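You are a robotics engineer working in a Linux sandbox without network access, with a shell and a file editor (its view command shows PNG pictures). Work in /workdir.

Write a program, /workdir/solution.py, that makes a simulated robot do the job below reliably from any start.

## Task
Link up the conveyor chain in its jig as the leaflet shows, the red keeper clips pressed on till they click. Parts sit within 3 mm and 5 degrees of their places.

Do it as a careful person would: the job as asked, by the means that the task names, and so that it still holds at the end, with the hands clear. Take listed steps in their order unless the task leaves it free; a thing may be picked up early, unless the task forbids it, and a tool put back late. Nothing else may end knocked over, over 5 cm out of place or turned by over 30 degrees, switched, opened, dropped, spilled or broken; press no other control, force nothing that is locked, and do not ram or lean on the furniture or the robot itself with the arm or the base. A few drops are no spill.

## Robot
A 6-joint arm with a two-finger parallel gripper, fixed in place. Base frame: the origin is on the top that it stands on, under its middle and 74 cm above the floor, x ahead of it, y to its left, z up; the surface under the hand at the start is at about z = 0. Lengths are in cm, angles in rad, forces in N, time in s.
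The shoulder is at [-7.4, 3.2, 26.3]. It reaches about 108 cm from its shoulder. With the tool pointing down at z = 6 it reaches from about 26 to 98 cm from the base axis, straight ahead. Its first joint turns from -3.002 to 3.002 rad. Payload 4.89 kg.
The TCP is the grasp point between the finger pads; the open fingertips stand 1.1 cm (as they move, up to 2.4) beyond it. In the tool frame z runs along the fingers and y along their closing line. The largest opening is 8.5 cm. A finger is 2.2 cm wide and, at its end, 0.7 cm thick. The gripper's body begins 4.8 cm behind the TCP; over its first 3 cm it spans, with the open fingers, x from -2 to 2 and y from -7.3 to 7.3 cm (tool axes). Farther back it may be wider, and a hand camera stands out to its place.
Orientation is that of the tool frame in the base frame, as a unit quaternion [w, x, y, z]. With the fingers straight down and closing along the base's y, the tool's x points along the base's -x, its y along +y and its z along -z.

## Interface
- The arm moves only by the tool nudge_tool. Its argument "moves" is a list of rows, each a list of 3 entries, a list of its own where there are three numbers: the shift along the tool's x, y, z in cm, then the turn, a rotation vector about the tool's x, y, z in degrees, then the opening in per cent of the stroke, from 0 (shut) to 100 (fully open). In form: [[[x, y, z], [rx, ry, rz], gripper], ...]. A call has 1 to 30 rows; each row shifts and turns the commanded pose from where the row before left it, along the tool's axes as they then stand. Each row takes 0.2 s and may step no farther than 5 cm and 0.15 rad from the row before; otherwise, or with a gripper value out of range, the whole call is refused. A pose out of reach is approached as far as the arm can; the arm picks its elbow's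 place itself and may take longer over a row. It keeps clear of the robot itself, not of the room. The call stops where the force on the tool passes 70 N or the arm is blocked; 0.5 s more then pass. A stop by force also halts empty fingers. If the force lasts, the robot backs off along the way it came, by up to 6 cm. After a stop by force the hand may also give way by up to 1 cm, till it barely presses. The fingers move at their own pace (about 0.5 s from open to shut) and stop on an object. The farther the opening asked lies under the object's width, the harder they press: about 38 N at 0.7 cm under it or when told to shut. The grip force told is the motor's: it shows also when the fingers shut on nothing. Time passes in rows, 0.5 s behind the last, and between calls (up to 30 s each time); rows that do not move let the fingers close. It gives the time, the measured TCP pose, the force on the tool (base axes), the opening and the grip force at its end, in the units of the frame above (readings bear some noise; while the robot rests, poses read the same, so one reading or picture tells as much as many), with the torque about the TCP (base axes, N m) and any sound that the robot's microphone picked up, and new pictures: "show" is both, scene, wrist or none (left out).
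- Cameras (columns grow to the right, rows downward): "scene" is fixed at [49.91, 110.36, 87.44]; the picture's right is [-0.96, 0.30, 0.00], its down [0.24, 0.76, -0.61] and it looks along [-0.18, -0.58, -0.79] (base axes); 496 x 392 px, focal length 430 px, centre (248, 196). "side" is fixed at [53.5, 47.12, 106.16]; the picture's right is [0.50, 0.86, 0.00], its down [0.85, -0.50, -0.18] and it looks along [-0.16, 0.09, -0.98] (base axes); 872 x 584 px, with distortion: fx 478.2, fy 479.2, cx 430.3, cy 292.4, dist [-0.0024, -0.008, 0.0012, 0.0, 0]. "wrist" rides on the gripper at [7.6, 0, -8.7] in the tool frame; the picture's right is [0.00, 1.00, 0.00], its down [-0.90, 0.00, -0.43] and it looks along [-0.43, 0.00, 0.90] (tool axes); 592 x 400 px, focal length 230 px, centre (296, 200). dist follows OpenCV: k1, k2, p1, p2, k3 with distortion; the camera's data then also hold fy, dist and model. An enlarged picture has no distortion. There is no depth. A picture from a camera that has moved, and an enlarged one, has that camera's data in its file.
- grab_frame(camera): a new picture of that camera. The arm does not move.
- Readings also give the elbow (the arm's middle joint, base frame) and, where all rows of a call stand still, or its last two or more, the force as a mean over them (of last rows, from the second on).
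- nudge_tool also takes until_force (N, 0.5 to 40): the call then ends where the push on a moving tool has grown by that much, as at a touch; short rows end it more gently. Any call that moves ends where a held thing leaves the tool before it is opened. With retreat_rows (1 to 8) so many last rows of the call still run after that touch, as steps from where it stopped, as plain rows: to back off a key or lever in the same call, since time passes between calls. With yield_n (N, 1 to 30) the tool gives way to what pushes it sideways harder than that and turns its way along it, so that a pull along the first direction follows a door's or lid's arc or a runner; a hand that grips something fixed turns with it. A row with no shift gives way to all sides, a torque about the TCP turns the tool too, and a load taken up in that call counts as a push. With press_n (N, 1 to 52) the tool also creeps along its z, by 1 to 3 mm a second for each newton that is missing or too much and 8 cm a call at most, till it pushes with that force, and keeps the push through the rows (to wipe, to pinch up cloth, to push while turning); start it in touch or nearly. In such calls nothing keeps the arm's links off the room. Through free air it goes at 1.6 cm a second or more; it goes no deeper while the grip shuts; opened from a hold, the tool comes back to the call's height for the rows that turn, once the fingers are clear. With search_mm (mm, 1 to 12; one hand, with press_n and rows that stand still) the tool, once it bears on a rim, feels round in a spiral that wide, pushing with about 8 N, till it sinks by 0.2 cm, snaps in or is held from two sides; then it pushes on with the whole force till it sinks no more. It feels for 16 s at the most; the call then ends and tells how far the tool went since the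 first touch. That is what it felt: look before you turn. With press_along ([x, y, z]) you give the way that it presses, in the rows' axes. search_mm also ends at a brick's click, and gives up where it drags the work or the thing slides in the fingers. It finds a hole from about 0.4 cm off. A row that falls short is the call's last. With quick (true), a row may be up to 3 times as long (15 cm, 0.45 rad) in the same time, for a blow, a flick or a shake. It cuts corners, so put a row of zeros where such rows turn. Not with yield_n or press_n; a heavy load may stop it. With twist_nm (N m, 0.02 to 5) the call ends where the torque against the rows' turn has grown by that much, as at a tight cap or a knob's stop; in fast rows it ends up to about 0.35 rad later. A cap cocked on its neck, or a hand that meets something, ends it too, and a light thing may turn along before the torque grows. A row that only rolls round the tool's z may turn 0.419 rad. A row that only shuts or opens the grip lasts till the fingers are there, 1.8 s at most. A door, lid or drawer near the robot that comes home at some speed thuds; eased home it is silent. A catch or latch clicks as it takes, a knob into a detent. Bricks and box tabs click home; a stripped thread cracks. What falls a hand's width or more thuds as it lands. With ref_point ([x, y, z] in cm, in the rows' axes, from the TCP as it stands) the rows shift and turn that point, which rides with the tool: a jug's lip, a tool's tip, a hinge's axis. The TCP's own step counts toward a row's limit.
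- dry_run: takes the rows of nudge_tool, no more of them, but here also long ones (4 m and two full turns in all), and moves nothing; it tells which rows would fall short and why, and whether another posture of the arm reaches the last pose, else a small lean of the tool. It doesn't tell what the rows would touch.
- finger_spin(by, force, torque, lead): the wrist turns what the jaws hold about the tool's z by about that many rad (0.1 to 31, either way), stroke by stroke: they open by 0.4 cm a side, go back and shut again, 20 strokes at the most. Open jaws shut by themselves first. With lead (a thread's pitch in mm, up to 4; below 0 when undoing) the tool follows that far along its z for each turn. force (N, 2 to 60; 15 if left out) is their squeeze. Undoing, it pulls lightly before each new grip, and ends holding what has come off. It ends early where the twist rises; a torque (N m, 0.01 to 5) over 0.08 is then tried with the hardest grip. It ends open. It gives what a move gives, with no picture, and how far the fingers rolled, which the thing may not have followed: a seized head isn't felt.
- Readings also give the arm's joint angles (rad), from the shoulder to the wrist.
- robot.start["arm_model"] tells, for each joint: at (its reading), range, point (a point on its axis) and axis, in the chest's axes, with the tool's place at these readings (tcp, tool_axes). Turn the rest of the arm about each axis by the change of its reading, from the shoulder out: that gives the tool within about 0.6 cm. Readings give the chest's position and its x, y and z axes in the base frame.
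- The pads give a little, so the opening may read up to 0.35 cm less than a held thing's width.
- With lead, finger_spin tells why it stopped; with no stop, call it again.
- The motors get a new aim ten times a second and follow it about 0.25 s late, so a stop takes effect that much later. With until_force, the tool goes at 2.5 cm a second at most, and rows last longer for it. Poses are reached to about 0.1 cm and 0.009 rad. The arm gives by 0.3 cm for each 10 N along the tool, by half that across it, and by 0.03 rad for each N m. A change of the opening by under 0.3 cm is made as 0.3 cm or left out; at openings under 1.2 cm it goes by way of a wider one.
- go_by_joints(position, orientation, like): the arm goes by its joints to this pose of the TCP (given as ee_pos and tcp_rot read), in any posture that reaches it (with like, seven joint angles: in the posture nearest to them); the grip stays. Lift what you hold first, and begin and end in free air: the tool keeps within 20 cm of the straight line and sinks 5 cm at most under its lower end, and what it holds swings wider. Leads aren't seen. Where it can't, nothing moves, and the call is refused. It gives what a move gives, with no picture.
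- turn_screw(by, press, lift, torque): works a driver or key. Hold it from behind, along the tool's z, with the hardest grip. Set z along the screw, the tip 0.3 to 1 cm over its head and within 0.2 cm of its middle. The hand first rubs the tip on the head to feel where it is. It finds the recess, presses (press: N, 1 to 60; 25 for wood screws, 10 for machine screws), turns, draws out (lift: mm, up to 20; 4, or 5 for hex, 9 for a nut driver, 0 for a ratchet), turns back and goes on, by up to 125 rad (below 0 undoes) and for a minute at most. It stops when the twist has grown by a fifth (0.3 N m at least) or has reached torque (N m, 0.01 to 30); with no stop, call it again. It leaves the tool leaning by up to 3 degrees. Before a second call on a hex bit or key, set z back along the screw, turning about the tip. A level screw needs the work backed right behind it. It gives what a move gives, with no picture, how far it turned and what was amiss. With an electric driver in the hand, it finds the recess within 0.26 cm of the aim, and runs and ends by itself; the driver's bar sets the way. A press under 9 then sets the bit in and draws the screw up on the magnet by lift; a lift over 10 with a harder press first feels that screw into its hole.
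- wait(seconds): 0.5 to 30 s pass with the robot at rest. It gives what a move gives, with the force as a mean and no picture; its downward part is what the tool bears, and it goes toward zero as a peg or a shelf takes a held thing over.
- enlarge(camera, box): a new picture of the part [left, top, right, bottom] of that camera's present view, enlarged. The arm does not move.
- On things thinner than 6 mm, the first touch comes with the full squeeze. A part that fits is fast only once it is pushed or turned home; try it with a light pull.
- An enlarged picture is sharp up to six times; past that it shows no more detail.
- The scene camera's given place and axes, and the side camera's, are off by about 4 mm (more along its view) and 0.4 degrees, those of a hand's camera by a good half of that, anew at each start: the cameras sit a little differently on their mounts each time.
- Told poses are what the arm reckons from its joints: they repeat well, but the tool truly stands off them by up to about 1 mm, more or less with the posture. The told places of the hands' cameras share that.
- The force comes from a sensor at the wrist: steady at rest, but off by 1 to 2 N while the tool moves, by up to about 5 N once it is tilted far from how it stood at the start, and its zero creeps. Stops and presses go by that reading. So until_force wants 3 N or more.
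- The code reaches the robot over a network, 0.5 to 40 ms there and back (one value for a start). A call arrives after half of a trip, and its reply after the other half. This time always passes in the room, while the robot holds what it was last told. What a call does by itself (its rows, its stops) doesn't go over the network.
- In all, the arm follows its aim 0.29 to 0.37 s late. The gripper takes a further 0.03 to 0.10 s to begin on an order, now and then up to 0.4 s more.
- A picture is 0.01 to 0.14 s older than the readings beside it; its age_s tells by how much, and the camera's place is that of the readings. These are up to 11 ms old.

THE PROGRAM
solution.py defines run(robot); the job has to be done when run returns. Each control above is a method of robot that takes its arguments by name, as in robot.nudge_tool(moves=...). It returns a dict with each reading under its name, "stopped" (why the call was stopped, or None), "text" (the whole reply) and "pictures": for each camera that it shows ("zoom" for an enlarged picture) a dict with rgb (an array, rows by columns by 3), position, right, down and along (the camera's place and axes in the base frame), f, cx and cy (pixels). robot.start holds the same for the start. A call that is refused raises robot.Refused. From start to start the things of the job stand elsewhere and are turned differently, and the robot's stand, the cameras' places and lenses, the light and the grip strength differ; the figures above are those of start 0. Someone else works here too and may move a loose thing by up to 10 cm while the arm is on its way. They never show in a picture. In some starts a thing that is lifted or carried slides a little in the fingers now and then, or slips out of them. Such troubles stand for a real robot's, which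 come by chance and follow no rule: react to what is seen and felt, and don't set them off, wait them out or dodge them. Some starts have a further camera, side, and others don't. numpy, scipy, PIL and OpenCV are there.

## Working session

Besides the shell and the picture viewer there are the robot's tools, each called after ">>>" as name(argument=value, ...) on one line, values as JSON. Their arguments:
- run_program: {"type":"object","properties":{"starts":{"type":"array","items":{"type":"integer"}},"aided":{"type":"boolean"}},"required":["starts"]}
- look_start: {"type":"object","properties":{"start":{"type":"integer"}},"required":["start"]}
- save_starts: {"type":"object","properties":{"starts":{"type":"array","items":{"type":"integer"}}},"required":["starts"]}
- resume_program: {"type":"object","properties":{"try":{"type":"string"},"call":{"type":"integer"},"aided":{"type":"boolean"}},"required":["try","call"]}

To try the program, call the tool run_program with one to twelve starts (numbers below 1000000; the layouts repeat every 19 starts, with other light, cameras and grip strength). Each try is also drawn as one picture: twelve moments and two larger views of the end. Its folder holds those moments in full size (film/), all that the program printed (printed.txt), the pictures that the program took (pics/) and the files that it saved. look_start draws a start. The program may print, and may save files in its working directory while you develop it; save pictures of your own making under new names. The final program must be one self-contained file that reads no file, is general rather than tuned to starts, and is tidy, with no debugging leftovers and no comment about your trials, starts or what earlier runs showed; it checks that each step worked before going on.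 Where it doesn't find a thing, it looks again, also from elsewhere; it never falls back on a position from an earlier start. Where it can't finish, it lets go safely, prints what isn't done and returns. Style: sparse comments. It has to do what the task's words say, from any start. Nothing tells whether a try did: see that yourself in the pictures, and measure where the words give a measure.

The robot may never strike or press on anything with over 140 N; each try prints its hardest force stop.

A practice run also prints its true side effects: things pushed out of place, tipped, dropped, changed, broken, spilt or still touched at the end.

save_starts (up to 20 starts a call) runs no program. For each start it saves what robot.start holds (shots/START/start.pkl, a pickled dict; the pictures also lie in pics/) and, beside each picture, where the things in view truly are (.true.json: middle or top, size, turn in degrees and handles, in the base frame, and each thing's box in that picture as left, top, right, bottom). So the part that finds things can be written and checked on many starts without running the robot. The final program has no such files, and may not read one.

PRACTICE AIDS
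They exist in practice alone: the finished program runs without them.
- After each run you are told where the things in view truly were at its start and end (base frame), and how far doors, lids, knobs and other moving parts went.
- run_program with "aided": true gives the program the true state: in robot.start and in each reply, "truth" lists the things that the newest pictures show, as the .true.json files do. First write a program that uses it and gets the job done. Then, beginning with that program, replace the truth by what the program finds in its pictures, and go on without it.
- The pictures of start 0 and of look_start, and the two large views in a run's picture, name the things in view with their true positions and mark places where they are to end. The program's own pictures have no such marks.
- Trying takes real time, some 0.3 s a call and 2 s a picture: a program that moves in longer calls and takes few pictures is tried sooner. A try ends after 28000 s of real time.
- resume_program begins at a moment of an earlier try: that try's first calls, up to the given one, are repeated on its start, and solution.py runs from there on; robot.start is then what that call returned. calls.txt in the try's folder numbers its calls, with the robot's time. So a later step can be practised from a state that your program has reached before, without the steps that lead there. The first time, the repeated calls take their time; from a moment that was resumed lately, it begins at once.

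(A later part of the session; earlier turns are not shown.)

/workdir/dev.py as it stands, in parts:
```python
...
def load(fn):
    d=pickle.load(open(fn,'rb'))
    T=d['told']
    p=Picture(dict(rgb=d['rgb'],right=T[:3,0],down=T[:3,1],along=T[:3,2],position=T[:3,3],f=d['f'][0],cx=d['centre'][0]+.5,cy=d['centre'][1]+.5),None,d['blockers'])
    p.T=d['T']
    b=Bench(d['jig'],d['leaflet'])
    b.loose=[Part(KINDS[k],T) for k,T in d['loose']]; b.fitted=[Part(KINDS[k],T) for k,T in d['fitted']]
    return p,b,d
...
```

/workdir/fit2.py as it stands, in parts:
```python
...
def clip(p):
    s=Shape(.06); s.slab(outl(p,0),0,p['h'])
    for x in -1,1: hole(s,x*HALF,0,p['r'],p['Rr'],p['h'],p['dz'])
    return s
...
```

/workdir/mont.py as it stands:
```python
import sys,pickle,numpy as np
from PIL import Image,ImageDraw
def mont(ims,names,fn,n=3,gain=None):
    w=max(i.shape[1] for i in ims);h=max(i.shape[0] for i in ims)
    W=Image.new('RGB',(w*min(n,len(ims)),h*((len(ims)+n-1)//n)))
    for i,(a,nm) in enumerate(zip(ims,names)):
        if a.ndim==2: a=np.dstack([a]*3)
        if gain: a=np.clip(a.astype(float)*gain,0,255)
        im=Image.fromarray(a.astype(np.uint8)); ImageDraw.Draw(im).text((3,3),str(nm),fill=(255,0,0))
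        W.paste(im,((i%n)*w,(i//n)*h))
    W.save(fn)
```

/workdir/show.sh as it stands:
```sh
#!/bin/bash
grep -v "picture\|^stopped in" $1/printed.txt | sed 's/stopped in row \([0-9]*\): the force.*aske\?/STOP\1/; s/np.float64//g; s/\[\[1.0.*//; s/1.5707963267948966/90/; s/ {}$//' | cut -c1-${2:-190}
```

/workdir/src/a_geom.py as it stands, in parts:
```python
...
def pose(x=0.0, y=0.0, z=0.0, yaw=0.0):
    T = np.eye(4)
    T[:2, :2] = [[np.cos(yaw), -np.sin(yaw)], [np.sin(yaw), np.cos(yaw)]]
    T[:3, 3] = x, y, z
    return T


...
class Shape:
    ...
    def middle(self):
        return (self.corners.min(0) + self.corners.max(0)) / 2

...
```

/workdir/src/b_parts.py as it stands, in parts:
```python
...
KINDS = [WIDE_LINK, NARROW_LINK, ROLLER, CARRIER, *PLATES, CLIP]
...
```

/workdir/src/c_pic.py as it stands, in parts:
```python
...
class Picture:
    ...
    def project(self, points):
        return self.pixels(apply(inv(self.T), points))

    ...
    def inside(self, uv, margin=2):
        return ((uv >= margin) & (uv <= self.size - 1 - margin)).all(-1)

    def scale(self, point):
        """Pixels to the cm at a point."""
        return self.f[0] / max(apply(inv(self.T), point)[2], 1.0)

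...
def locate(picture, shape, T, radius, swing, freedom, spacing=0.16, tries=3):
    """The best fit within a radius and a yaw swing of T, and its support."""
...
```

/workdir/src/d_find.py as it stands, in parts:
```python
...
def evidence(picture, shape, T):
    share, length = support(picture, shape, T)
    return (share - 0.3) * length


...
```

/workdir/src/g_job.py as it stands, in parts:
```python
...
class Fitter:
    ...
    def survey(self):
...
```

```bash
cd /workdir; ./show.sh runs/014_start12 | grep -v "  call\|jig error\|pick " | sed 's/; the commanded.*//; s/stopped in row 3: //' | cut -c1-170; grep -c snap runs/014_start12/printed.txt
```

```text
[  7|  18] calibrated [ 54.994 -12.588   0.008] 0.038 [ 0.054  0.053 -0.011] [0.182 0.003 0.123] [0.69, 0.75, 0.72, 0.72, 0.8, 0.78]
[ 14|  69] survey [('vee carrier', [35.0, 4.4]), ('wide pin link', [27.3, -0.6]), ('roller link', [59.6, -28.8]), ('narrow pin link', [33.4, -36.3]), ('wide side plate', 
[ 14|  69] ===== narrow pin link 0
[ 18|  80]   before grip [ 0.012 -0.005  0.065]
[ 19|  81]   gripped 5.85 30.5 off [ 0.002 -0.005  0.075] [-0.5, 0.3, 1.1]
[ 22|  86]   in hand [ 0.01  -0.035 -0.046] [-0.158 -0.149  0.297] share 0.503
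[ 24|  87]   lined up [-0.219 -0.016] [-0.218 -0.023  0.849]
[ 25|  88]   down [-0.202 -0.047  0.429]
[ 26|  93]   search [0.026 0.033 0.019] [-0.231 -0.084  0.097] [-0.2, -0.6, 1.0] ['it sank and bears again, or is held from two sides
[ 27|  94]   in hand [-0.009  0.013 -0.01 ] [-0.011  0.013 -0.062] share 0.499
[ 29|  95]   lined up [ 0.133 -0.043] [ 0.122 -0.066  0.8  ]
[ 30|  96]   down [ 0.046 -0.04   0.36 ]
[ 31| 100]   search [ 0.038 -0.104 -0.02 ] [ 0.351  0.331 -0.288] [-1.1, -0.5, 0.6] ['it sank and bears again, or is held from two sides
[ 32| 102]   in hand [-0.011  0.011  0.045] [ 0.278 -0.354  0.261] share 0.504
[ 34| 103]   lined up [0. 0.] [-0.009  0.011  0.875]
[ 35| 104]   down [0.021 0.021 0.055]
[ 37| 106] ===== wide pin link -2
[ 41| 112]   before grip [-0.003 -0.01   0.095]
[ 42| 113]   gripped 5.85 30.0 off [-0.016 -0.016  0.105] [-0.4, 0.6, 1.0]
[ 45| 118]   in hand [ 0.009  0.05  -0.148] [-0.067 -0.518  0.284] share 0.496
[ 48| 120]   lined up [ 0.208 -0.07 ] [ 0.178 -0.086  0.677]
[ 49| 121]   down [ 0.204 -0.107  0.367]
[ 50| 126]   search [-0.091  0.108 -0.043] [ 0.194 -0.068 -0.078] [0.7, -0.3, 0.7] ['it sank and bears again, or is held from two sides
[ 51| 128]   in hand [0.005 0.019 0.053] [-0.269  0.127  0.132] share 0.492
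[ 56| 131]   lined up [-0.053  0.13 ] [-0.056  0.196  0.67 ]
[ 57| 132]   down [-0.036  0.108 -0.01 ]
[ 58| 133]   in hand [ 0.002 -0.021 -0.001] [ 0.028 -0.147  0.074] share 0.51
[ 62| 135]   lined up [-0.  0.] [-0.007  0.021  0.799]
[ 63| 136]   down [-0.025  0.046  0.009]
[ 65| 138] ===== wide pin link 2
[ 66| 140] not where it was wide pin link [ 38.869 -23.41    2.058]
[ 70| 148]   before grip [-0.02   0.021 -0.001]
[ 71| 148]   gripped 5.85 29.9 off [-0.03   0.03   0.016] [-2.3, 0.5, -0.5]
[ 74| 154]   parked [ 37.485 -34.728   0.008] dz 0.066
[ 80| 162]   before grip [0.009 0.051 0.115]
[ 81| 162]   gripped 5.85 30.0 off [-0.001  0.055  0.135] [0.3, 0.5, 1.2]
[ 84| 167]   in hand [-0.005 -0.01  -0.131] [-0.062 -0.106  0.266] share 0.556
[ 89| 170]   lined up [ 0.103 -0.195] [ 0.039 -0.161  0.674]
[ 90| 171]   down [ 0.179 -0.151  0.424]
[ 91| 174]   search [-0.081 -0.214  0.404] [-0.027 -0.506  1.038] [1.0, 0.0, 0.4] ['it sank and bears again, or is held from two sides
[ 92| 175]   in hand [0.045 0.001 0.038] [ 0.078 -2.102 -0.01 ] share 0.561
[ 94| 177]   lined up [-0.118  0.076] [-0.093  0.083  0.863]
[ 95| 178]   down [-0.051  0.013  0.033]
[ 96| 180]   in hand [ 0.024 -0.032 -0.034] [ 0.014 -0.131 -0.032] share 0.569
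[100| 183]   lined up [-0. -0.] [ 0.035 -0.003  0.887]
[101| 184]   down [ 0.043 -0.023  0.307]
[102| 195]   search [-0.072 -0.081 -0.092] [ 0.578  0.139 -0.136] [1.4, 1.8, 1.1] ['it sank and bears again, or is held from two sides
[104| 197] ===== roller link -1
[108| 203]   before grip [-0.02  -0.003 -0.068]
[109| 205]   gripped 2.28 31.1 off [-0.024 -0.012 -0.028] [-0.7, -0.7, 1.5]
[112| 210]   in hand [-0.021 -0.005  0.013] [ 0.393  0.064 -0.076] share 0.449
[117| 213]   lined up [0.217 0.038] [0.276 0.063 4.154]
[118| 214]   down [0.286 0.093 3.844]
[119| 220]   search [0.036 0.022 0.035] [-0.409 -0.164  0.23 ] [-0.1, 0.4, -2.1] ['it sank and bears again, or is held from two sides
[120| 223]   in hand [ 0.042  0.04  -0.03 ] [ 0.161  0.1   -0.024] share 0.458
[123| 225]   lined up [ 0.003 -0.14 ] [ 0.012 -0.161  4.165]
[124| 226]   down [ 0.052 -0.145  3.625]
[125| 248]   search [ 0.122 -0.074  0.035] [ 0.326 -0.18  -0.136] [-7.8, 7.0, 8.4] []
[126| 251]   in hand [-0.021 -0.03   0.025] [0.173 0.008 0.021] share 0.463
[128| 252]   lined up [-0. -0.] [0.025 0.017 4.33 ]
[129| 257]   down [ 0.075 -0.033  0.03 ]
[131| 259] ===== roller link 1
[135| 266]   before grip [-0.017 -0.01  -0.018]
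[136| 267]   gripped 2.24 30.1 off [-0.026  0.007  0.022] [-0.1, 0.7, 0.8]
[139| 271]   in hand [ 0.043  0.009 -0.026] [-0.004 -0.287 -0.073] share 0.472
[144| 275]   lined up [-0.105  0.193] [-0.106  0.188  4.056]
[145| 277]   down [-0.066  0.163  3.626]
[146| 304]   search [-0.006  0.059 -0.014] [-0.003  0.057  0.348] [-2.6, -0.5, 6.2] []
[147| 307]   in hand [ 0.017 -0.015  0.028] [-0.044 -0.292  0.015] share 0.437
[150| 310]   lined up [ 0.033 -0.136] [ 0.041 -0.124  4.133]
[151| 311]   down [ 0.041 -0.094  3.623]
[152| 338]   search [ 0.166 -0.057  0.044] [ 0.758 -0.235  0.474] [-5.6, 14.8, 6.7] []
[153| 342]   in hand [-0.043 -0.01  -0.019] [ 0.029  0.183 -0.077] share 0.44
[158| 346]   lined up [-0.  0.] [-0.014 -0.062  4.165]
[159| 350]   down [ 0.046 -0.042  0.025]
[161| 352] ===== roller link -3
[165| 359]   before grip [ 0.019  0.006 -0.058]
[166| 360]   gripped 2.24 29.7 off [ 0.005  0.006 -0.008] [-0.5, 0.8, 1.9]
[169| 367]   in hand [ 0.006 -0.026  0.033] [ 0.089  0.046 -0.072] share 0.49
[173| 370]   lined up [-0.211  0.064] [-0.221  0.077  4.285]
[174| 372]   down [-0.156  0.092  3.695]
[175| 383]   search [-0.011  0.058  0.015] [ 0.089 -0.183  0.235] [0.0, 0.1, -2.3] ['it sank and bears again, or is held from two sides
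[176| 386]   in hand [-0.018  0.017  0.012] [-0.023  0.083 -0.106] share 0.487
[181| 391]   lined up [0.093 0.104] [0.059 0.075 4.117]
[182| 393]   down [0.049 0.025 3.647]
[183| 402]   search [-0.021  0.034  0.047] [-0.163 -0.216 -0.559] [0.2, -0.4, -2.5] ['it sank and bears again, or is held from two sides
[184| 405]   in hand [-0.011 -0.002 -0.015] [-0.056 -0.13  -0.01 ] share 0.47
[186| 407]   lined up [-0.  0.] [ 0.003 -0.012  4.242]
[187| 412]   down [-0.017  0.018  0.022]
[189| 414] ===== roller link 3
[193| 421]   before grip [-0.049 -0.028 -0.038]
[194| 422]   gripped 2.28 29.7 off [-0.042 -0.016 -0.008] [-1.4, 0.6, 1.5]
[197| 428]   in hand [ 0.058 -0.016  0.047] [ 0.063 -0.106 -0.156] share 0.472
[202| 432]   lined up [0.064 0.211] [0.051 0.276 4.139]
[203| 434]   down [0.017 0.116 3.589]
[204| 440]   search [-0.004  0.045  0.049] [ 0.177 -0.221 -1.225] [-0.5, -0.1, -2.3] ['it sank and bears again, or is held from two sides
[205| 443]   in hand [-0.009 -0.    -0.034] [-0.044 -0.092  0.025] share 0.46
[207| 444]   lined up [-0.011  0.14 ] [0.005 0.106 4.215]
[208| 450]   down [0.03  0.031 0.765]
[209| 457]   search [ 0.051 -0.017  0.005] [ 0.021 -0.312  1.092] [-0.6, -0.7, -1.9] ['it sank and bears again, or is held from two sides
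[210| 460]   in hand [ 0.011 -0.    -0.003] [-0.103  0.075  0.014] share 0.491
[212| 461]   lined up [-0. -0.] [0.018 0.012 4.233]
[213| 466]   down [0.053 0.012 0.002]
[215| 468] ===== vee carrier -2
[216| 471] not where it was vee carrier [ 79.678 -28.198   1.208]
[220| 475]   before grip [ 0.007 -0.039  0.026]
[221| 476]   gripped 4.79 30.5 off [ 0.007 -0.039  0.026] [-0.7, 0.0, 0.4]
[224| 482]   in hand [ 0.096  0.051 -0.112] [ 0.002 -0.451  0.228] share 0.636
[229| 486]   lined up [-0.042  0.216] [-0.072  0.252  3.223]
[230| 488]   down [-0.042  0.187  2.652]
[231| 498]   search [ 0.067  0.066 -0.062] [ 0.208 -0.073  1.649] [-1.1, 1.3, 0.3] ['it sank and bears again, or is held from two sides
[232| 501]   in hand [ 0.005 -0.003 -0.053] [ 0.037 -0.676  0.026] share 0.645
[235| 504]   lined up [-0.139  0.013] [-0.141  0.017  3.203]
[236| 505]   down [-0.043 -0.023  2.673]
[237| 512]   search [-0.036  0.032 -0.125] [ 0.884 -0.044  0.136] [-0.6, 0.8, 0.6] ['it sank and bears again, or is held from two sides
[238| 515]   in hand [-0.035 -0.001  0.001] [-0.02   0.224  0.058] share 0.622
[243| 521]   lined up [ 0. -0.] [-0.12   0.047  3.236]
[244| 527]   down [-0.022  0.026 -0.064]
[246| 529] ===== vee carrier 2
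[250| 537]   before grip [0.011 0.001 0.048]
[251| 538]   gripped 4.79 29.6 off [0.009 0.011 0.058] [-1.1, 0.7, 4.3]
[254| 549]   parked [ 34.225 -36.031   0.008] dz 0.054
[260| 559]   before grip [-0.01  -0.035  0.056]
[261| 561]   gripped 4.79 32.6 off [-0.003 -0.027  0.086] [-0.4, 0.1, 0.8]
[264| 568]   in hand [ 0.104  0.078 -0.14 ] [ 0.029 -0.019  0.093] share 0.619
[269| 572]   lined up [ 0.213 -0.053] [ 0.212 -0.028  3.201]
[270| 573]   down [0.182 0.002 2.741]
[271| 578]   search [ 0.078  0.039 -0.069] [ 0.1   -0.376 -0.025] [-0.6, 0.1, 1.3] ['it sank and bears again, or is held from two sides
[272| 581]   in hand [ 0.034 -0.031 -0.009] [ 0.101  0.14  -0.072] share 0.665
[275| 585]   lined up [-0.022 -0.138] [-0.013 -0.121  3.233]
[276| 587]   down [ 0.022 -0.003  2.623]
[277| 593]   search [ 0.004  0.037 -0.093] [-0.12  -0.194 -0.179] [-0.5, -0.1, 1.2] ['it sank and bears again, or is held from two sides
[278| 596]   in hand [-0.016  0.038 -0.024] [ 0.03  -0.134 -0.033] share 0.652
[283| 601]   lined up [-0. -0.] [-0.03   0.048  3.273]
[284| 607]   down [-0.012  0.068 -0.107]
[286| 609] ===== narrow side plate 0
[290| 623]   before grip [ 0.02  -0.037 -0.108]
[291| 624]   gripped 2.28 32.1 off [ 0.02  -0.027 -0.058] [-0.5, 0.3, 2.2]
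[294| 627]   in hand [-0.066 -0.012  0.078] [ 0.242 -0.153 -0.013] share 0.579
[299| 631]   lined up [-0.037  0.217] [-0.104  0.26   1.76 ]
[300| 632]   down [-0.084  0.22   1.41 ]
[301| 638]   search [-0.054  0.13   0.01 ] [ 0.013 -0.153  0.064] [-0.3, 0.2, 1.1] ['it sank and bears again, or is held from two sides
[302| 640]   in hand [-0.02  -0.011  0.027] [ 0.16   0.263 -0.034] share 0.575
[307| 644]   lined up [0.075 0.118] [0.036 0.152 1.727]
[308| 646]   down [0.016 0.087 1.167]
[309| 668]   search [0.007 0.168 0.038] [-0.973 -0.004  0.143] [0.4, -2.0, 0.6] ['it sank and bears again, or is held from two sides
[310| 671]   in hand [-0.017  0.013  0.006] [ 0.195 -0.275 -0.221] share 0.566
[313| 673]   lined up [ 0. -0.] [ 0.008 -0.005  1.744]
[314| 675]   down [-0.012 -0.009  1.234]
[315| 687]   search [-0.103 -0.074 -0.007] [ 0.369 -0.511 -0.418] [0.9, 1.1, 1.0] ['it sank and bears again, or is held from two sides
[317| 690] ===== wide side plate -2
[321| 698]   before grip [ 0.011 -0.042 -0.186]
[322| 699]   gripped 4.73 32.2 off [ 0.021 -0.012 -0.066] [-1.5, 0.8, 5.5]
[325| 704]   in hand [-0.039  0.005  0.061] [-0.152 -0.153  0.143] share 0.56
[330| 708]   lined up [-0.219 -0.022] [-0.289 -0.039  1.695]
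[331| 709]   down [-0.249 -0.009  1.355]
[332| 718]   search [-0.04   0.02  -0.025] [-0.152 -0.268  0.22 ] [-0.2, 0.1, 1.2] ['it sank and bears again, or is held from two sides
[333| 721]   in hand [ 0.018 -0.022  0.021] [-0.076  0.183 -0.045] share 0.544
[336| 724]   lined up [0.105 0.093] [0.122 0.085 1.699]
[337| 726]   down [0.116 0.071 1.211]
[338| 744]   search [ 0.019 -0.066 -0.006] [ 0.345 -0.199  0.06 ] [1.1, 2.0, -0.7] ['it sank and bears again, or is held from two sides
[339| 747]   in hand [-0.018 -0.01   0.008] [-0.085  0.035 -0.073] share 0.558
[342| 750]   lined up [-0. -0.] [-0.035 -0.014  1.79 ]
[343| 753]   down [-0.006 -0.039  0.012]
[345| 756] ===== wide side plate 2
[349| 773]   before grip [ 0.04  -0.023 -0.156]
[350| 775]   gripped 4.73 32.9 off [ 0.05  -0.073 -0.046] [-0.7, -0.8, 3.8]
[353| 779]   in hand [-0.051 -0.064  0.06 ] [-0.326 -0.118 -0.069] share 0.58
[355| 782]   lined up [ 0.036 -0.217] [ 0.041 -0.25   1.891]
[356| 785]   down [ 0.005 -0.09   1.241]
[357| 792]   search [-0.021 -0.075  0.004] [-0.326 -0.119  0.237] [-0.1, 0.6, 1.1] ['it sank and bears again, or is held from two sides
[358| 795]   in hand [0.003 0.031 0.015] [-0.115 -0.15   0.077] share 0.589
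[360| 798]   lined up [-0.106 -0.091] [-0.1   -0.099  1.892]
[361| 800]   down [-0.034 -0.079  1.272]
[362| 807]   search [-0.059 -0.036  0.032] [-0.556 -0.039 -0.143] [-0.2, 0.9, 1.3] ['it sank and bears again, or is held from two sides
[363| 809]   in hand [ 0.017  0.002 -0.024] [-0.129 -0.042 -0.096] share 0.587
[365| 811]   lined up [ 0. -0.] [ 0.009 -0.024  1.872]
[366| 815]   down [-0.024 -0.004 -0.018]
[368| 818] ===== keeper clip 0
[372| 825]   before grip [-0.067 -0.042  0.066]
[373| 826]   gripped 1.8 31.0 off [-0.067 -0.042  0.066] [-0.5, 0.9, 0.2]
[376| 832]   in hand [ 0.073 -0.031 -0.037] [ 0.034 -0.489 -0.406] share 0.549
[378| 834]   lined up [0.213 0.054] [0.196 0.079 1.459]
[379| 837]   down [0.196 0.039 0.909]
[380| 846]   search [ 0.052 -0.021  0.129] [ 0.035 -0.145  0.015] [-0.3, 0.1, 1.1] ['it sank and bears again, or is held from two sides
[381| 849]   in hand [ 0.049  0.024 -0.009] [-0.044 -0.254  0.007] share 0.538
[384| 852]   lined up [-0.138 -0.025] [-0.113 -0.009  1.299]
[385| 855]   down [-0.073 -0.009  0.83 ]
[386| 862]   search [0.013 0.036 0.15 ] [ 0.336 -0.398 -0.094] [-0.5, 0.5, 1.3] ['it sank and bears again, or is held from two sides
[387| 864]   in hand [-0.002 -0.025 -0.008] [-0.04  -0.141  0.015] share 0.576
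[389| 866]   lined up [-0.  0.] [-0.002  0.018  1.452]
[390| 869]   down [ 0.063 -0.012  0.162]
[393| 875] ===== keeper clip -2
[397| 881]   before grip [-0.021 -0.018  0.056]
[398| 882]   gripped 1.77 32.6 off [-0.021 -0.018  0.046] [-0.4, 0.0, 0.9]
[401| 888]   in hand [ 0.058 -0.015 -0.06 ] [ 0.075 -0.328  0.024] share 0.562
[405| 892]   lined up [0.203 0.084] [0.18  0.097 1.436]
[406| 895]   down [0.183 0.091 0.897]
[407| 904]   search [0.127 0.017 0.127] [ 0.19  -0.328  0.101] [-0.6, 0.2, 1.6] ['it sank and bears again, or is held from two sides
[408| 906]   in hand [0.001 0.013 0.022] [-0.004 -0.133 -0.007] share 0.542
[412| 911]   lined up [-0.089 -0.108] [-0.091 -0.12   1.458]
[413| 914]   down [-0.07  -0.059  0.828]
[414| 923]   search [-0.045 -0.05   0.148] [ 0.071 -0.346 -0.02 ] [-0.1, 0.3, 0.7] ['it sank and bears again, or is held from two sides
[415| 926]   in hand [ 0.013 -0.007  0.018] [ 0.03   0.083 -0.007] share 0.574
[420| 931]   lined up [ 0. -0.] [ 0.065 -0.01   1.295]
[421| 933]   down [ 0.071 -0.016  0.836]
[422| 940]   search [ 0.042 -0.06   0.166] [ 0.216 -0.149 -0.029] [-1.0, 0.7, 1.5] ['it sank and bears again, or is held from two sides
[425| 949] ===== keeper clip 2
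[426| 952] not where it was keeper clip [ 58.592 -19.312   0.458]
[430| 958]   before grip [-0.036 -0.06   0.066]
[431| 959]   gripped 1.8 32.5 off [-0.036 -0.06   0.056] [-0.6, 0.4, 0.5]
[434| 964]   in hand [-0.006 -0.032 -0.059] [ 0.055 -0.689 -0.08 ] share 0.588
[436| 966]   lined up [-0.184 -0.121] [-0.164 -0.096  1.497]
[437| 969]   down [-0.148 -0.086  0.897]
[438| 977]   search [-0.017 -0.037  0.147] [-0.174 -0.459  0.113] [-0.6, 1.0, 2.2] ['it sank and bears again, or is held from two sides
[439| 979]   in hand [ 0.029  0.017 -0.027] [ 0.04  -0.197 -0.083] share 0.601
[443| 983]   lined up [-0.009  0.14 ] [-0.019  0.142  1.47 ]
[444| 986]   down [0.017 0.087 0.8  ]
[445|1002]   search [0.17  0.022 0.09 ] [-0.017  0.26   0.486] [-1.5, 0.1, 1.3] ['it sank and bears again, or is held from two sides
[446|1005]   in hand [-0.027  0.019  0.047] [ 0.069 -0.44  -0.047] share 0.558
[451|1009]   lined up [ 0. -0.] [-0.036 -0.089  1.287]
[452|1013]   down [ 0.059 -0.029  0.147]
3
```

```bash
cd /workdir && cat > t12.py <<'E'
exec(open('dev.py').read())
ims=[]
for f in sorted(glob.glob('runs/014_start8/p*survey.pkl')):
    p,b,d=load(f); c=np.array([35.5,-.9,0]); uv=p.project(c)
    if p.inside(uv):
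        out=[]
        for kind in KINDS:
            if kind.colour!='grey': continue
            T,sh=locate(p,kind.shape,pose(*c)@pose(*-kind.shape.middle[:2]),1.5,np.pi,[1,1,0,0,0,.3],.25,2)
            out.append(f'{kind.name} {sh:.2f} {evidence(p,kind.shape,T):.1f}')
        print(f,p.scale(c),out)
        u,v=uv.astype(int); ims.append(cv2.resize(p.rgb[max(v-50,0):v+50,max(u-50,0):u+50],None,fx=4,fy=4,interpolation=cv2.INTER_CUBIC).clip(0,255))
mont(ims,range(9),'tmp/a.png',4)
E
python t12.py
```

```text
runs/014_start8/p007_survey.pkl 7.686921652086751 ['wide pin link 0.30 -0.1', 'narrow pin link 0.75 11.8', 'roller link 0.44 5.3', 'wide side plate 0.41 3.6', 'narrow side plate 0.77 10.5']
runs/014_start8/p008_survey.pkl 5.885636214936792 ['wide pin link 0.29 -0.5', 'narrow pin link 0.48 8.6', 'roller link 0.20 -7.0', 'wide side plate 0.35 2.3', 'narrow side plate 0.52 8.3']
```

View /workdir/tmp/a.png

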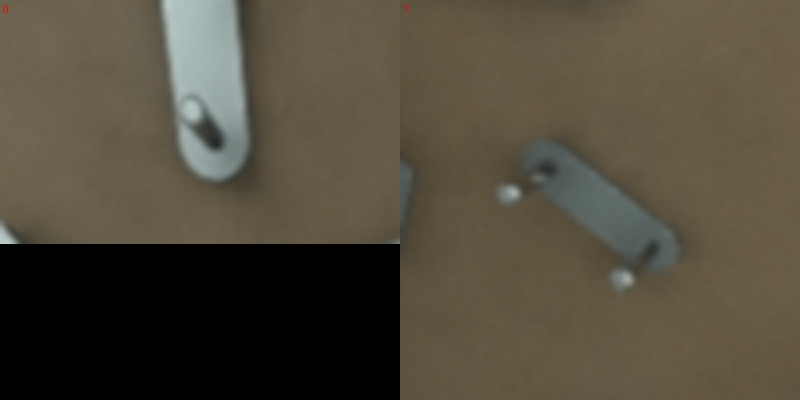

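```bash
cd /workdir && ls && wc -l src/*.py && cat build.py show.sh && cat src/a_geom.py src/b_parts.py
```

```text
build.py
dev.py
exp1.py
exp2.py
fake.py
fit2.py
fitgeom.py
lib0.py
mont.py
pics
runs
shots
show.sh
solution.py
src
start0
t1.py
t10.py
t11.py
t12.py
t2.py
t3.py
t4.py
t5.py
t6.py
t7.py
t8.py
t9.py
tmp
util.py
  192 src/a_geom.py
  160 src/b_parts.py
  205 src/c_pic.py
  107 src/d_find.py
  208 src/e_arm.py
   74 src/f_bench.py
  295 src/g_job.py
   43 src/z_debug.py
 1284 total
import glob,sys,re
final='final' in sys.argv
out=''
for f in sorted(glob.glob('/workdir/src/[a-z]_*.py')):
    if final and 'z_debug' in f: continue
    s=open(f).read()
    if final: s=''.join(l for l in s.splitlines(True) if '#DBG' not in l)
    out+=s
for f in sys.argv[1:]:
    if f.endswith('.py'): out+='\n'+open(f).read()
compile(out,'solution.py','exec')
open('/workdir/solution.py','w').write(out)
print(out.count('\n'),'lines')
#!/bin/bash
grep -v "picture\|^stopped in" $1/printed.txt | sed 's/stopped in row \([0-9]*\): the force.*aske\?/STOP\1/; s/np.float64//g; s/\[\[1.0.*//; s/1.5707963267948966/90/; s/ {}$//' | cut -c1-${2:-190}
"""Links up the carrier chain in its jig, in the leaflet's order.

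Lengths are in cm, angles in rad, forces in N. A pose is a 4 x 4 matrix.
The frames of the jig and of every part have x along the chain, y toward the
carriers and z up, with the origin on the chain's line, on the underside.
"""
from collections import namedtuple
from copy import copy
from functools import lru_cache

import cv2
import numpy as np
from scipy import ndimage
from scipy.spatial import ConvexHull
from scipy.spatial.transform import Rotation

PITCH = 5.08
HALF = PITCH / 2
STUD = (1.2, 2.7)
JIG_TOP = 1.2
POCKET_FLOOR = 0.8
UP = np.array([0.0, 0.0, 1.0])


# ---------------------------------------------------------------- poses

def pose(x=0.0, y=0.0, z=0.0, yaw=0.0):
    T = np.eye(4)
    T[:2, :2] = [[np.cos(yaw), -np.sin(yaw)], [np.sin(yaw), np.cos(yaw)]]
    T[:3, 3] = x, y, z
    return T


def turned(rotvec, shift=(0, 0, 0)):
    T = np.eye(4)
    T[:3, :3] = Rotation.from_rotvec(rotvec).as_matrix()
    T[:3, 3] = shift
    return T


def inv(T):
    return np.linalg.inv(T)


def apply(T, points):
    return np.asarray(points, float) @ T[:3, :3].T + T[:3, 3]


def rotvec_of(T):
    return Rotation.from_matrix(T[:3, :3]).as_rotvec()


def yaw_of(T):
    return np.arctan2(T[1, 0] - T[0, 1], T[0, 0] + T[1, 1])


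def tilt_of(T):
    return np.arccos(np.clip(T[2, 2], -1, 1))


def wrap(angle, period=2 * np.pi):
    return (angle + period / 2) % period - period / 2


def norm(v):
    return np.linalg.norm(v, axis=-1)


def raised(T, dz):
    return pose(z=dz) @ T


# ---------------------------------------------------------------- shapes

def hull_of(circles, n=48):
    a = (np.arange(n) + 0.5) * 2 * np.pi / n
    unit = np.stack([np.cos(a), np.sin(a)], 1) / np.cos(np.pi / n) ** 0.5
    points = np.vstack([unit * r + (x, y) for x, y, r in circles])
    return points[ConvexHull(points).vertices]


def box(x0, x1, y0, y1):
    return np.array([(x0, y0), (x1, y0), (x1, y1), (x0, y1)], float)


def prism(polygon, z0, z1):
    """A convex solid as the rows (normal, offset) of its faces."""
    polygon = np.asarray(polygon, float)
    polygon = polygon[::2] if len(polygon) > 30 else polygon
    side = ConvexHull(polygon).equations
    return np.vstack([np.insert(side, 2, 0.0, 1), [0, 0, 1, -z1], [0, 0, -1, z0]])


def hidden(points, eye, solids, skin=0.03):
    """Which points have a solid between them and the eye."""
    out = np.zeros(len(points), bool)
    for faces in solids:
        height = faces[:, :3] @ points.T + faces[:, 3:] + skin
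        above = (faces[:, :3] @ eye + faces[:, 3] + skin)[:, None]
        some = np.flatnonzero(~out & (height[above[:, 0] > 0] <= 0).all(0))
        height = height[:, some]
        t = height / (height - above + 1e-12)
        out[some] = np.where(height > 0, t, 0).max(0) < np.where(above > 0, t, 1).min(0)
    return out


def moved(solids, T):
    return [faces @ inv(T) for faces in solids]


class Shape:
    """The edges of a thing, and the solids that may hide them."""

    def __init__(self, step=0.12):
        self.step = step
        self.points, self.tangents, self.probes = np.zeros((3, 0, 3))
        self.solids, self.rounds = [], []
        self.corners = np.zeros((0, 3))

    def edge(self, path, closed=True, seen_at=None):
        path = np.asarray(path, float)
        if closed:
            path = np.vstack([path, path[:1]])
        run = np.r_[0, np.cumsum(norm(np.diff(path, axis=0)))]
        n = max(2, int(round(run[-1] / self.step)))
        s = (np.arange(n) + 0.5) * run[-1] / n
        i = np.searchsorted(run, s) - 1
        tangents = (path[i + 1] - path[i]) / (run[i + 1] - run[i])[:, None]
        points = path[i] + tangents * (s - run[i])[:, None]
        probes = points.copy()
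        if seen_at is not None:
            probes[:, 2] = seen_at
        self.points = np.vstack([self.points, points])
        self.tangents = np.vstack([self.tangents, tangents])
        self.probes = np.vstack([self.probes, probes])

    def loop(self, polygon, z, seen_at=None):
        self.edge(np.c_[polygon, np.full(len(polygon), z)], seen_at=seen_at)

    def solid(self, polygon, z0, z1):
        self.solids.append(prism(polygon, z0, z1))
        for z in z0, z1:
            self.corners = np.vstack([self.corners, np.c_[polygon, np.full(len(polygon), z)]])

    def slab(self, polygon, z0, z1):
        self.solid(polygon, z0, z1)
        self.loop(polygon, z0)
        self.loop(polygon, z1)

    def hole(self, x, y, bore, mouth, height):
        for z, inward in (height, -0.12), (0.0, 0.12):
            self.loop(hull_of([(x, y, mouth)]), z)
            self.loop(hull_of([(x, y, bore)]), z + inward, seen_at=z)

    def cylinder(self, x, y, r, z0, z1):
        self.solid(hull_of([(x, y, r)], 24), z0, z1)
        self.rounds.append((x, y, r, z0, z1))

    def pin(self, x, y, r, z0, z1, chamfer):
        self.cylinder(x, y, r, z0, z1 - chamfer)
        self.loop(hull_of([(x, y, r)]), z1 - chamfer)
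        self.loop(hull_of([(x, y, r - chamfer)]), z1)

    def add(self, other, T):
        self.points = np.vstack([self.points, apply(T, other.points)])
        self.probes = np.vstack([self.probes, apply(T, other.probes)])
        self.tangents = np.vstack([self.tangents, other.tangents @ T[:3, :3].T])
        self.corners = np.vstack([self.corners, apply(T, other.corners)])
        self.solids += moved(other.solids, T)
        for x, y, r, z0, z1 in other.rounds:
            self.rounds.append((*apply(T, (x, y, 0))[:2], r, z0 + T[2, 3], z1 + T[2, 3]))

    @property
    def middle(self):
        return (self.corners.min(0) + self.corners.max(0)) / 2

    def view(self, eye, blockers=()):
        """Edge points and their tangents as seen from the eye, all in the shape's frame."""
        points, tangents, probes = [self.points], [self.tangents], [self.probes]
        for x, y, r, z0, z1 in self.rounds:
            d = eye[:2] - (x, y)
            if norm(d) > 2 * r:
                zs = np.arange(z0 + self.step, z1 - self.step / 2, self.step)
                for side in -1, 1:
                    a = np.arctan2(d[1], d[0]) + side * np.arccos(r / norm(d))
                    line = np.c_[np.tile((x + r * np.cos(a), y + r * np.sin(a)), (len(zs), 1)), zs]
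                    points.append(line)
                    probes.append(line)
                    tangents.append(np.tile(UP, (len(zs), 1)))
        points, tangents, probes = map(np.vstack, (points, tangents, probes))
        seen = ~hidden(probes, eye, list(self.solids) + list(blockers))
        return points[seen], tangents[seen]


def plate_outline(wide, r=1.145):
    ears = [(x * 1.6, 2.9, 0.695) for x in (-1, 1)] if wide else []
    return hull_of([(-HALF, 0, r), (HALF, 0, r)] + ears)


def pin_link(wide):
    shape = Shape()
    shape.slab(plate_outline(wide), 0, 0.4)
    for x in -1, 1:
        shape.pin(x * HALF, 0, 0.395, 0.4, 4.22, 0.12)
        if wide:
            shape.pin(x * STUD[0], STUD[1], 0.3, 0.4, 3.32, 0.12)
    return shape


def side_plate(wide):
    shape = Shape()
    shape.slab(plate_outline(wide), 0, 0.4)
    for x in -1, 1:
        shape.hole(x * HALF, 0, 0.427, 0.49, 0.4)
        if wide:
            shape.hole(x * STUD[0], STUD[1], 0.335, 0.4, 0.4)
    return shape


def roller_link():
    shape = Shape()
    shape.slab(plate_outline(False), 0, 0.4)
    shape.slab(plate_outline(False), 2.0, 2.4)
    for x in -HALF, HALF:
        shape.hole(x, 0, 0.438, 0.516, 2.4)
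        shape.cylinder(x, 0, 1.43, 0.46, 1.94)
        for z in 0.46, 1.94:
            shape.loop(hull_of([(x, 0, 1.43)]), z)
    return shape


def vee_carrier():
    shape = Shape()
    outline = np.array([(-2.4, 1.7), (2.4, 1.7), (2.4, 5.69), (2, 5.69), (0, 3.7),
                        (-2, 5.69), (-2.4, 5.69)])
    shape.loop(outline, 0)
    shape.loop(outline, 2.4)
    shape.solid(box(-2.4, 2.4, 1.7, 3.7), 0, 2.4)
    for x in -1, 1:
        shape.solid(np.array([(0, 3.6), (2.4, 3.6), (2.4, 5.69), (2, 5.69), (0, 3.7)]) * (x, 1), 0, 2.4)
        shape.hole(x * STUD[0], STUD[1], 0.326, 0.434, 2.4)
    for x, y in outline:
        shape.edge([(x, y, 0), (x, y, 2.4)], closed=False)
    return shape


def keeper_clip():
    shape = Shape()
    shape.slab(plate_outline(False, 0.885), 0, 0.9)
    for x in -HALF, HALF:
        shape.hole(x, 0, 0.413, 0.515, 0.9)
    return shape


JIG_OUTLINE = box(-20.51, 20.51, -3.21, 6.84)
RACK_OUTLINE = box(-15, 15, 10.5, 17)


def jig_shape():
    shape = Shape(0.2)
    shape.solid(JIG_OUTLINE, 0, JIG_TOP)
    shape.loop(JIG_OUTLINE, JIG_TOP)
    for x, far in (-2 * PITCH, 3.667), (0, 1.217), (2 * PITCH, 3.667):
        shape.loop(box(x - 3.764, x + 3.764, -1.217, far), JIG_TOP)
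    for x in -1, 1:
        shape.pin(x * 3.5 * PITCH, 0, 0.395, JIG_TOP, 2.6, 0.1)
        shape.loop(hull_of([(x * 19.2, 5.52, 0.45)]), 1.32)
    return shape


JIG = jig_shape()


def leaflet_shape():
    """The leaning board; the origin is the middle of its lower edge."""
    shape = Shape(0.5)
    face = turned([np.radians(60), 0, 0], (0, 0.1, 0.5))
    shape.edge(apply(face, np.c_[box(-21, 21, 0, 30), np.zeros(4)]))
    for x in -10.1, 0, 10.1:
        shape.edge(apply(face, [(x, 0.75, 0), (x, 27, 0)]), closed=False)
    for v in 13.9, 27:
        shape.edge(apply(face, [(-20.2, v, 0), (20.2, v, 0)]), closed=False)
    shape.corners = np.array([(x, y, z) for x in (-21, 21) for y, z in
                              ((0, 0), (0, 0.5), (15.1, 26.6), (15.8, 26.6), (19.4, 0))])
    return shape


def hull_solid(points):
    return np.unique(np.round(ConvexHull(points).equations, 4), axis=0)


LEAFLET = leaflet_shape()
LEAFLET_SOLID = hull_solid(LEAFLET.corners)
STAND_SOLIDS = [prism(box(-12.5, 15.3, -21.3, 13.4), 6, 10.2), prism(hull_of([(6, 0, 9.5)], 12), 0, 6),
                prism(hull_of([(6, 0, 7.8)], 12), 10, 33), prism(hull_of([(-9, -16, 4.5)], 8), 10, 90)]
WALL = prism(box(-200, 200, 45, 90), -10, 200)
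RACK_SOLIDS = [prism(RACK_OUTLINE, 0, 0.3)] + [
    prism(box(x + dx - 0.38, x + dx + 0.38, 10.75, 16.8), 0, 1.2)
    for x in (-10.5, 0, 10.5) for dx in (-0.98, 0.98)]

# A grip: the hand's place and turn on the part, the width between the pads, the height of the
# fingertips over the underside, and its cost. Parts are only fitted in grips that cost under 1.
Grip = namedtuple("Grip", "x y yaw width height cost")
Kind = namedtuple("Kind", "name shape colour symmetric grips")
ACROSS, LENGTHWISE = 0.0, np.pi / 2


def pin_grips():
    by_one_pin = [Grip(x, 0, a, 0.8, 0.9, 2.0) for x in (-HALF, HALF)
                  for a in np.radians(np.arange(0, 180, 15))]
    return [Grip(0, 0, LENGTHWISE, 5.87, 0.9, 0)] + by_one_pin


def shifted_grips(y, width, height, reach):
    return [Grip(x, y, ACROSS, width, height, 0.5 * abs(x)) for x in np.linspace(-reach, reach, 5)]


WIDE_LINK = Kind("wide pin link", pin_link(True), "grey", False, pin_grips())
NARROW_LINK = Kind("narrow pin link", pin_link(False), "grey", True, pin_grips())
ROLLER = Kind("roller link", roller_link(), "grey", True,
              shifted_grips(0, 2.29, 0.2, 0.3) + [Grip(0, 0, LENGTHWISE, 7.94, 0.5, 3.0)]
              + [Grip(x, 0, a, 2.86, 0.3, 2.0) for x in (-HALF, HALF)
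                 for a in np.radians([-45, -30, -15, 0, 15, 30, 45])])
CARRIER = Kind("vee carrier", vee_carrier(), "yellow", False,
               [Grip(0, y, LENGTHWISE, 4.8, 0.5, abs(y - 3.5)) for y in (3.5, 3.0, 4.2)]
               + [Grip(x, 3.7, ACROSS, 4.0, 0.5, 2.0) for x in (-1.8, 1.8)])
WIDE_PLATE = Kind("wide side plate", side_plate(True), "grey", False,
                  shifted_grips(1.225, 4.74, 0.05, 0.5) + [Grip(0, 0, LENGTHWISE, 7.37, 0.05, 3.0)])
NARROW_PLATE = Kind("narrow side plate", side_plate(False), "grey", True,
                    shifted_grips(0, 2.29, 0.05, 1.0) + [Grip(0, 0, LENGTHWISE, 7.37, 0.05, 3.0)])
CLIP = Kind("keeper clip", keeper_clip(), "red", True,
            shifted_grips(0, 1.77, 0.2, 0.8) + [Grip(0, 0, LENGTHWISE, 6.85, 0.15, 3.0)]
            + [Grip(x, 0, ACROSS, 1.77, z, 1.5 + z) for x in (-2.4, -1.6, 0, 1.6, 2.4) for z in (0.2, 0.45)])
PLATES = [WIDE_PLATE, NARROW_PLATE]
KINDS = [WIDE_LINK, NARROW_LINK, ROLLER, CARRIER, *PLATES, CLIP]

# The leaflet's steps 2 to 6: part, place along the chain in pitches, height of its underside,
# and the height of the pins or the rim that it has to pass.
Step = namedtuple("Step", "kind pitches seat entry")
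STEPS = (
    [Step(NARROW_LINK if n == 0 else WIDE_LINK, n, POCKET_FLOOR, JIG_TOP) for n in (0, -2, 2)]
    + [Step(ROLLER, n, 1.2, 5.02) for n in (-1, 1, -3, 3)]
    + [Step(CARRIER, n, 1.2, 4.12) for n in (-2, 2)]
    + [Step(NARROW_PLATE if n == 0 else WIDE_PLATE, n, 3.6, 5.02) for n in (0, -2, 2)]
    + [Step(CLIP, n, 4.0, 5.02) for n in (0, -2, 2)])


class Part:
    def __init__(self, kind, T, detail=0.0):
        self.kind, self.T, self.detail = kind, T, detail
        self.centre = apply(T, kind.shape.middle)
        self.solids = moved(kind.shape.solids, T)
```

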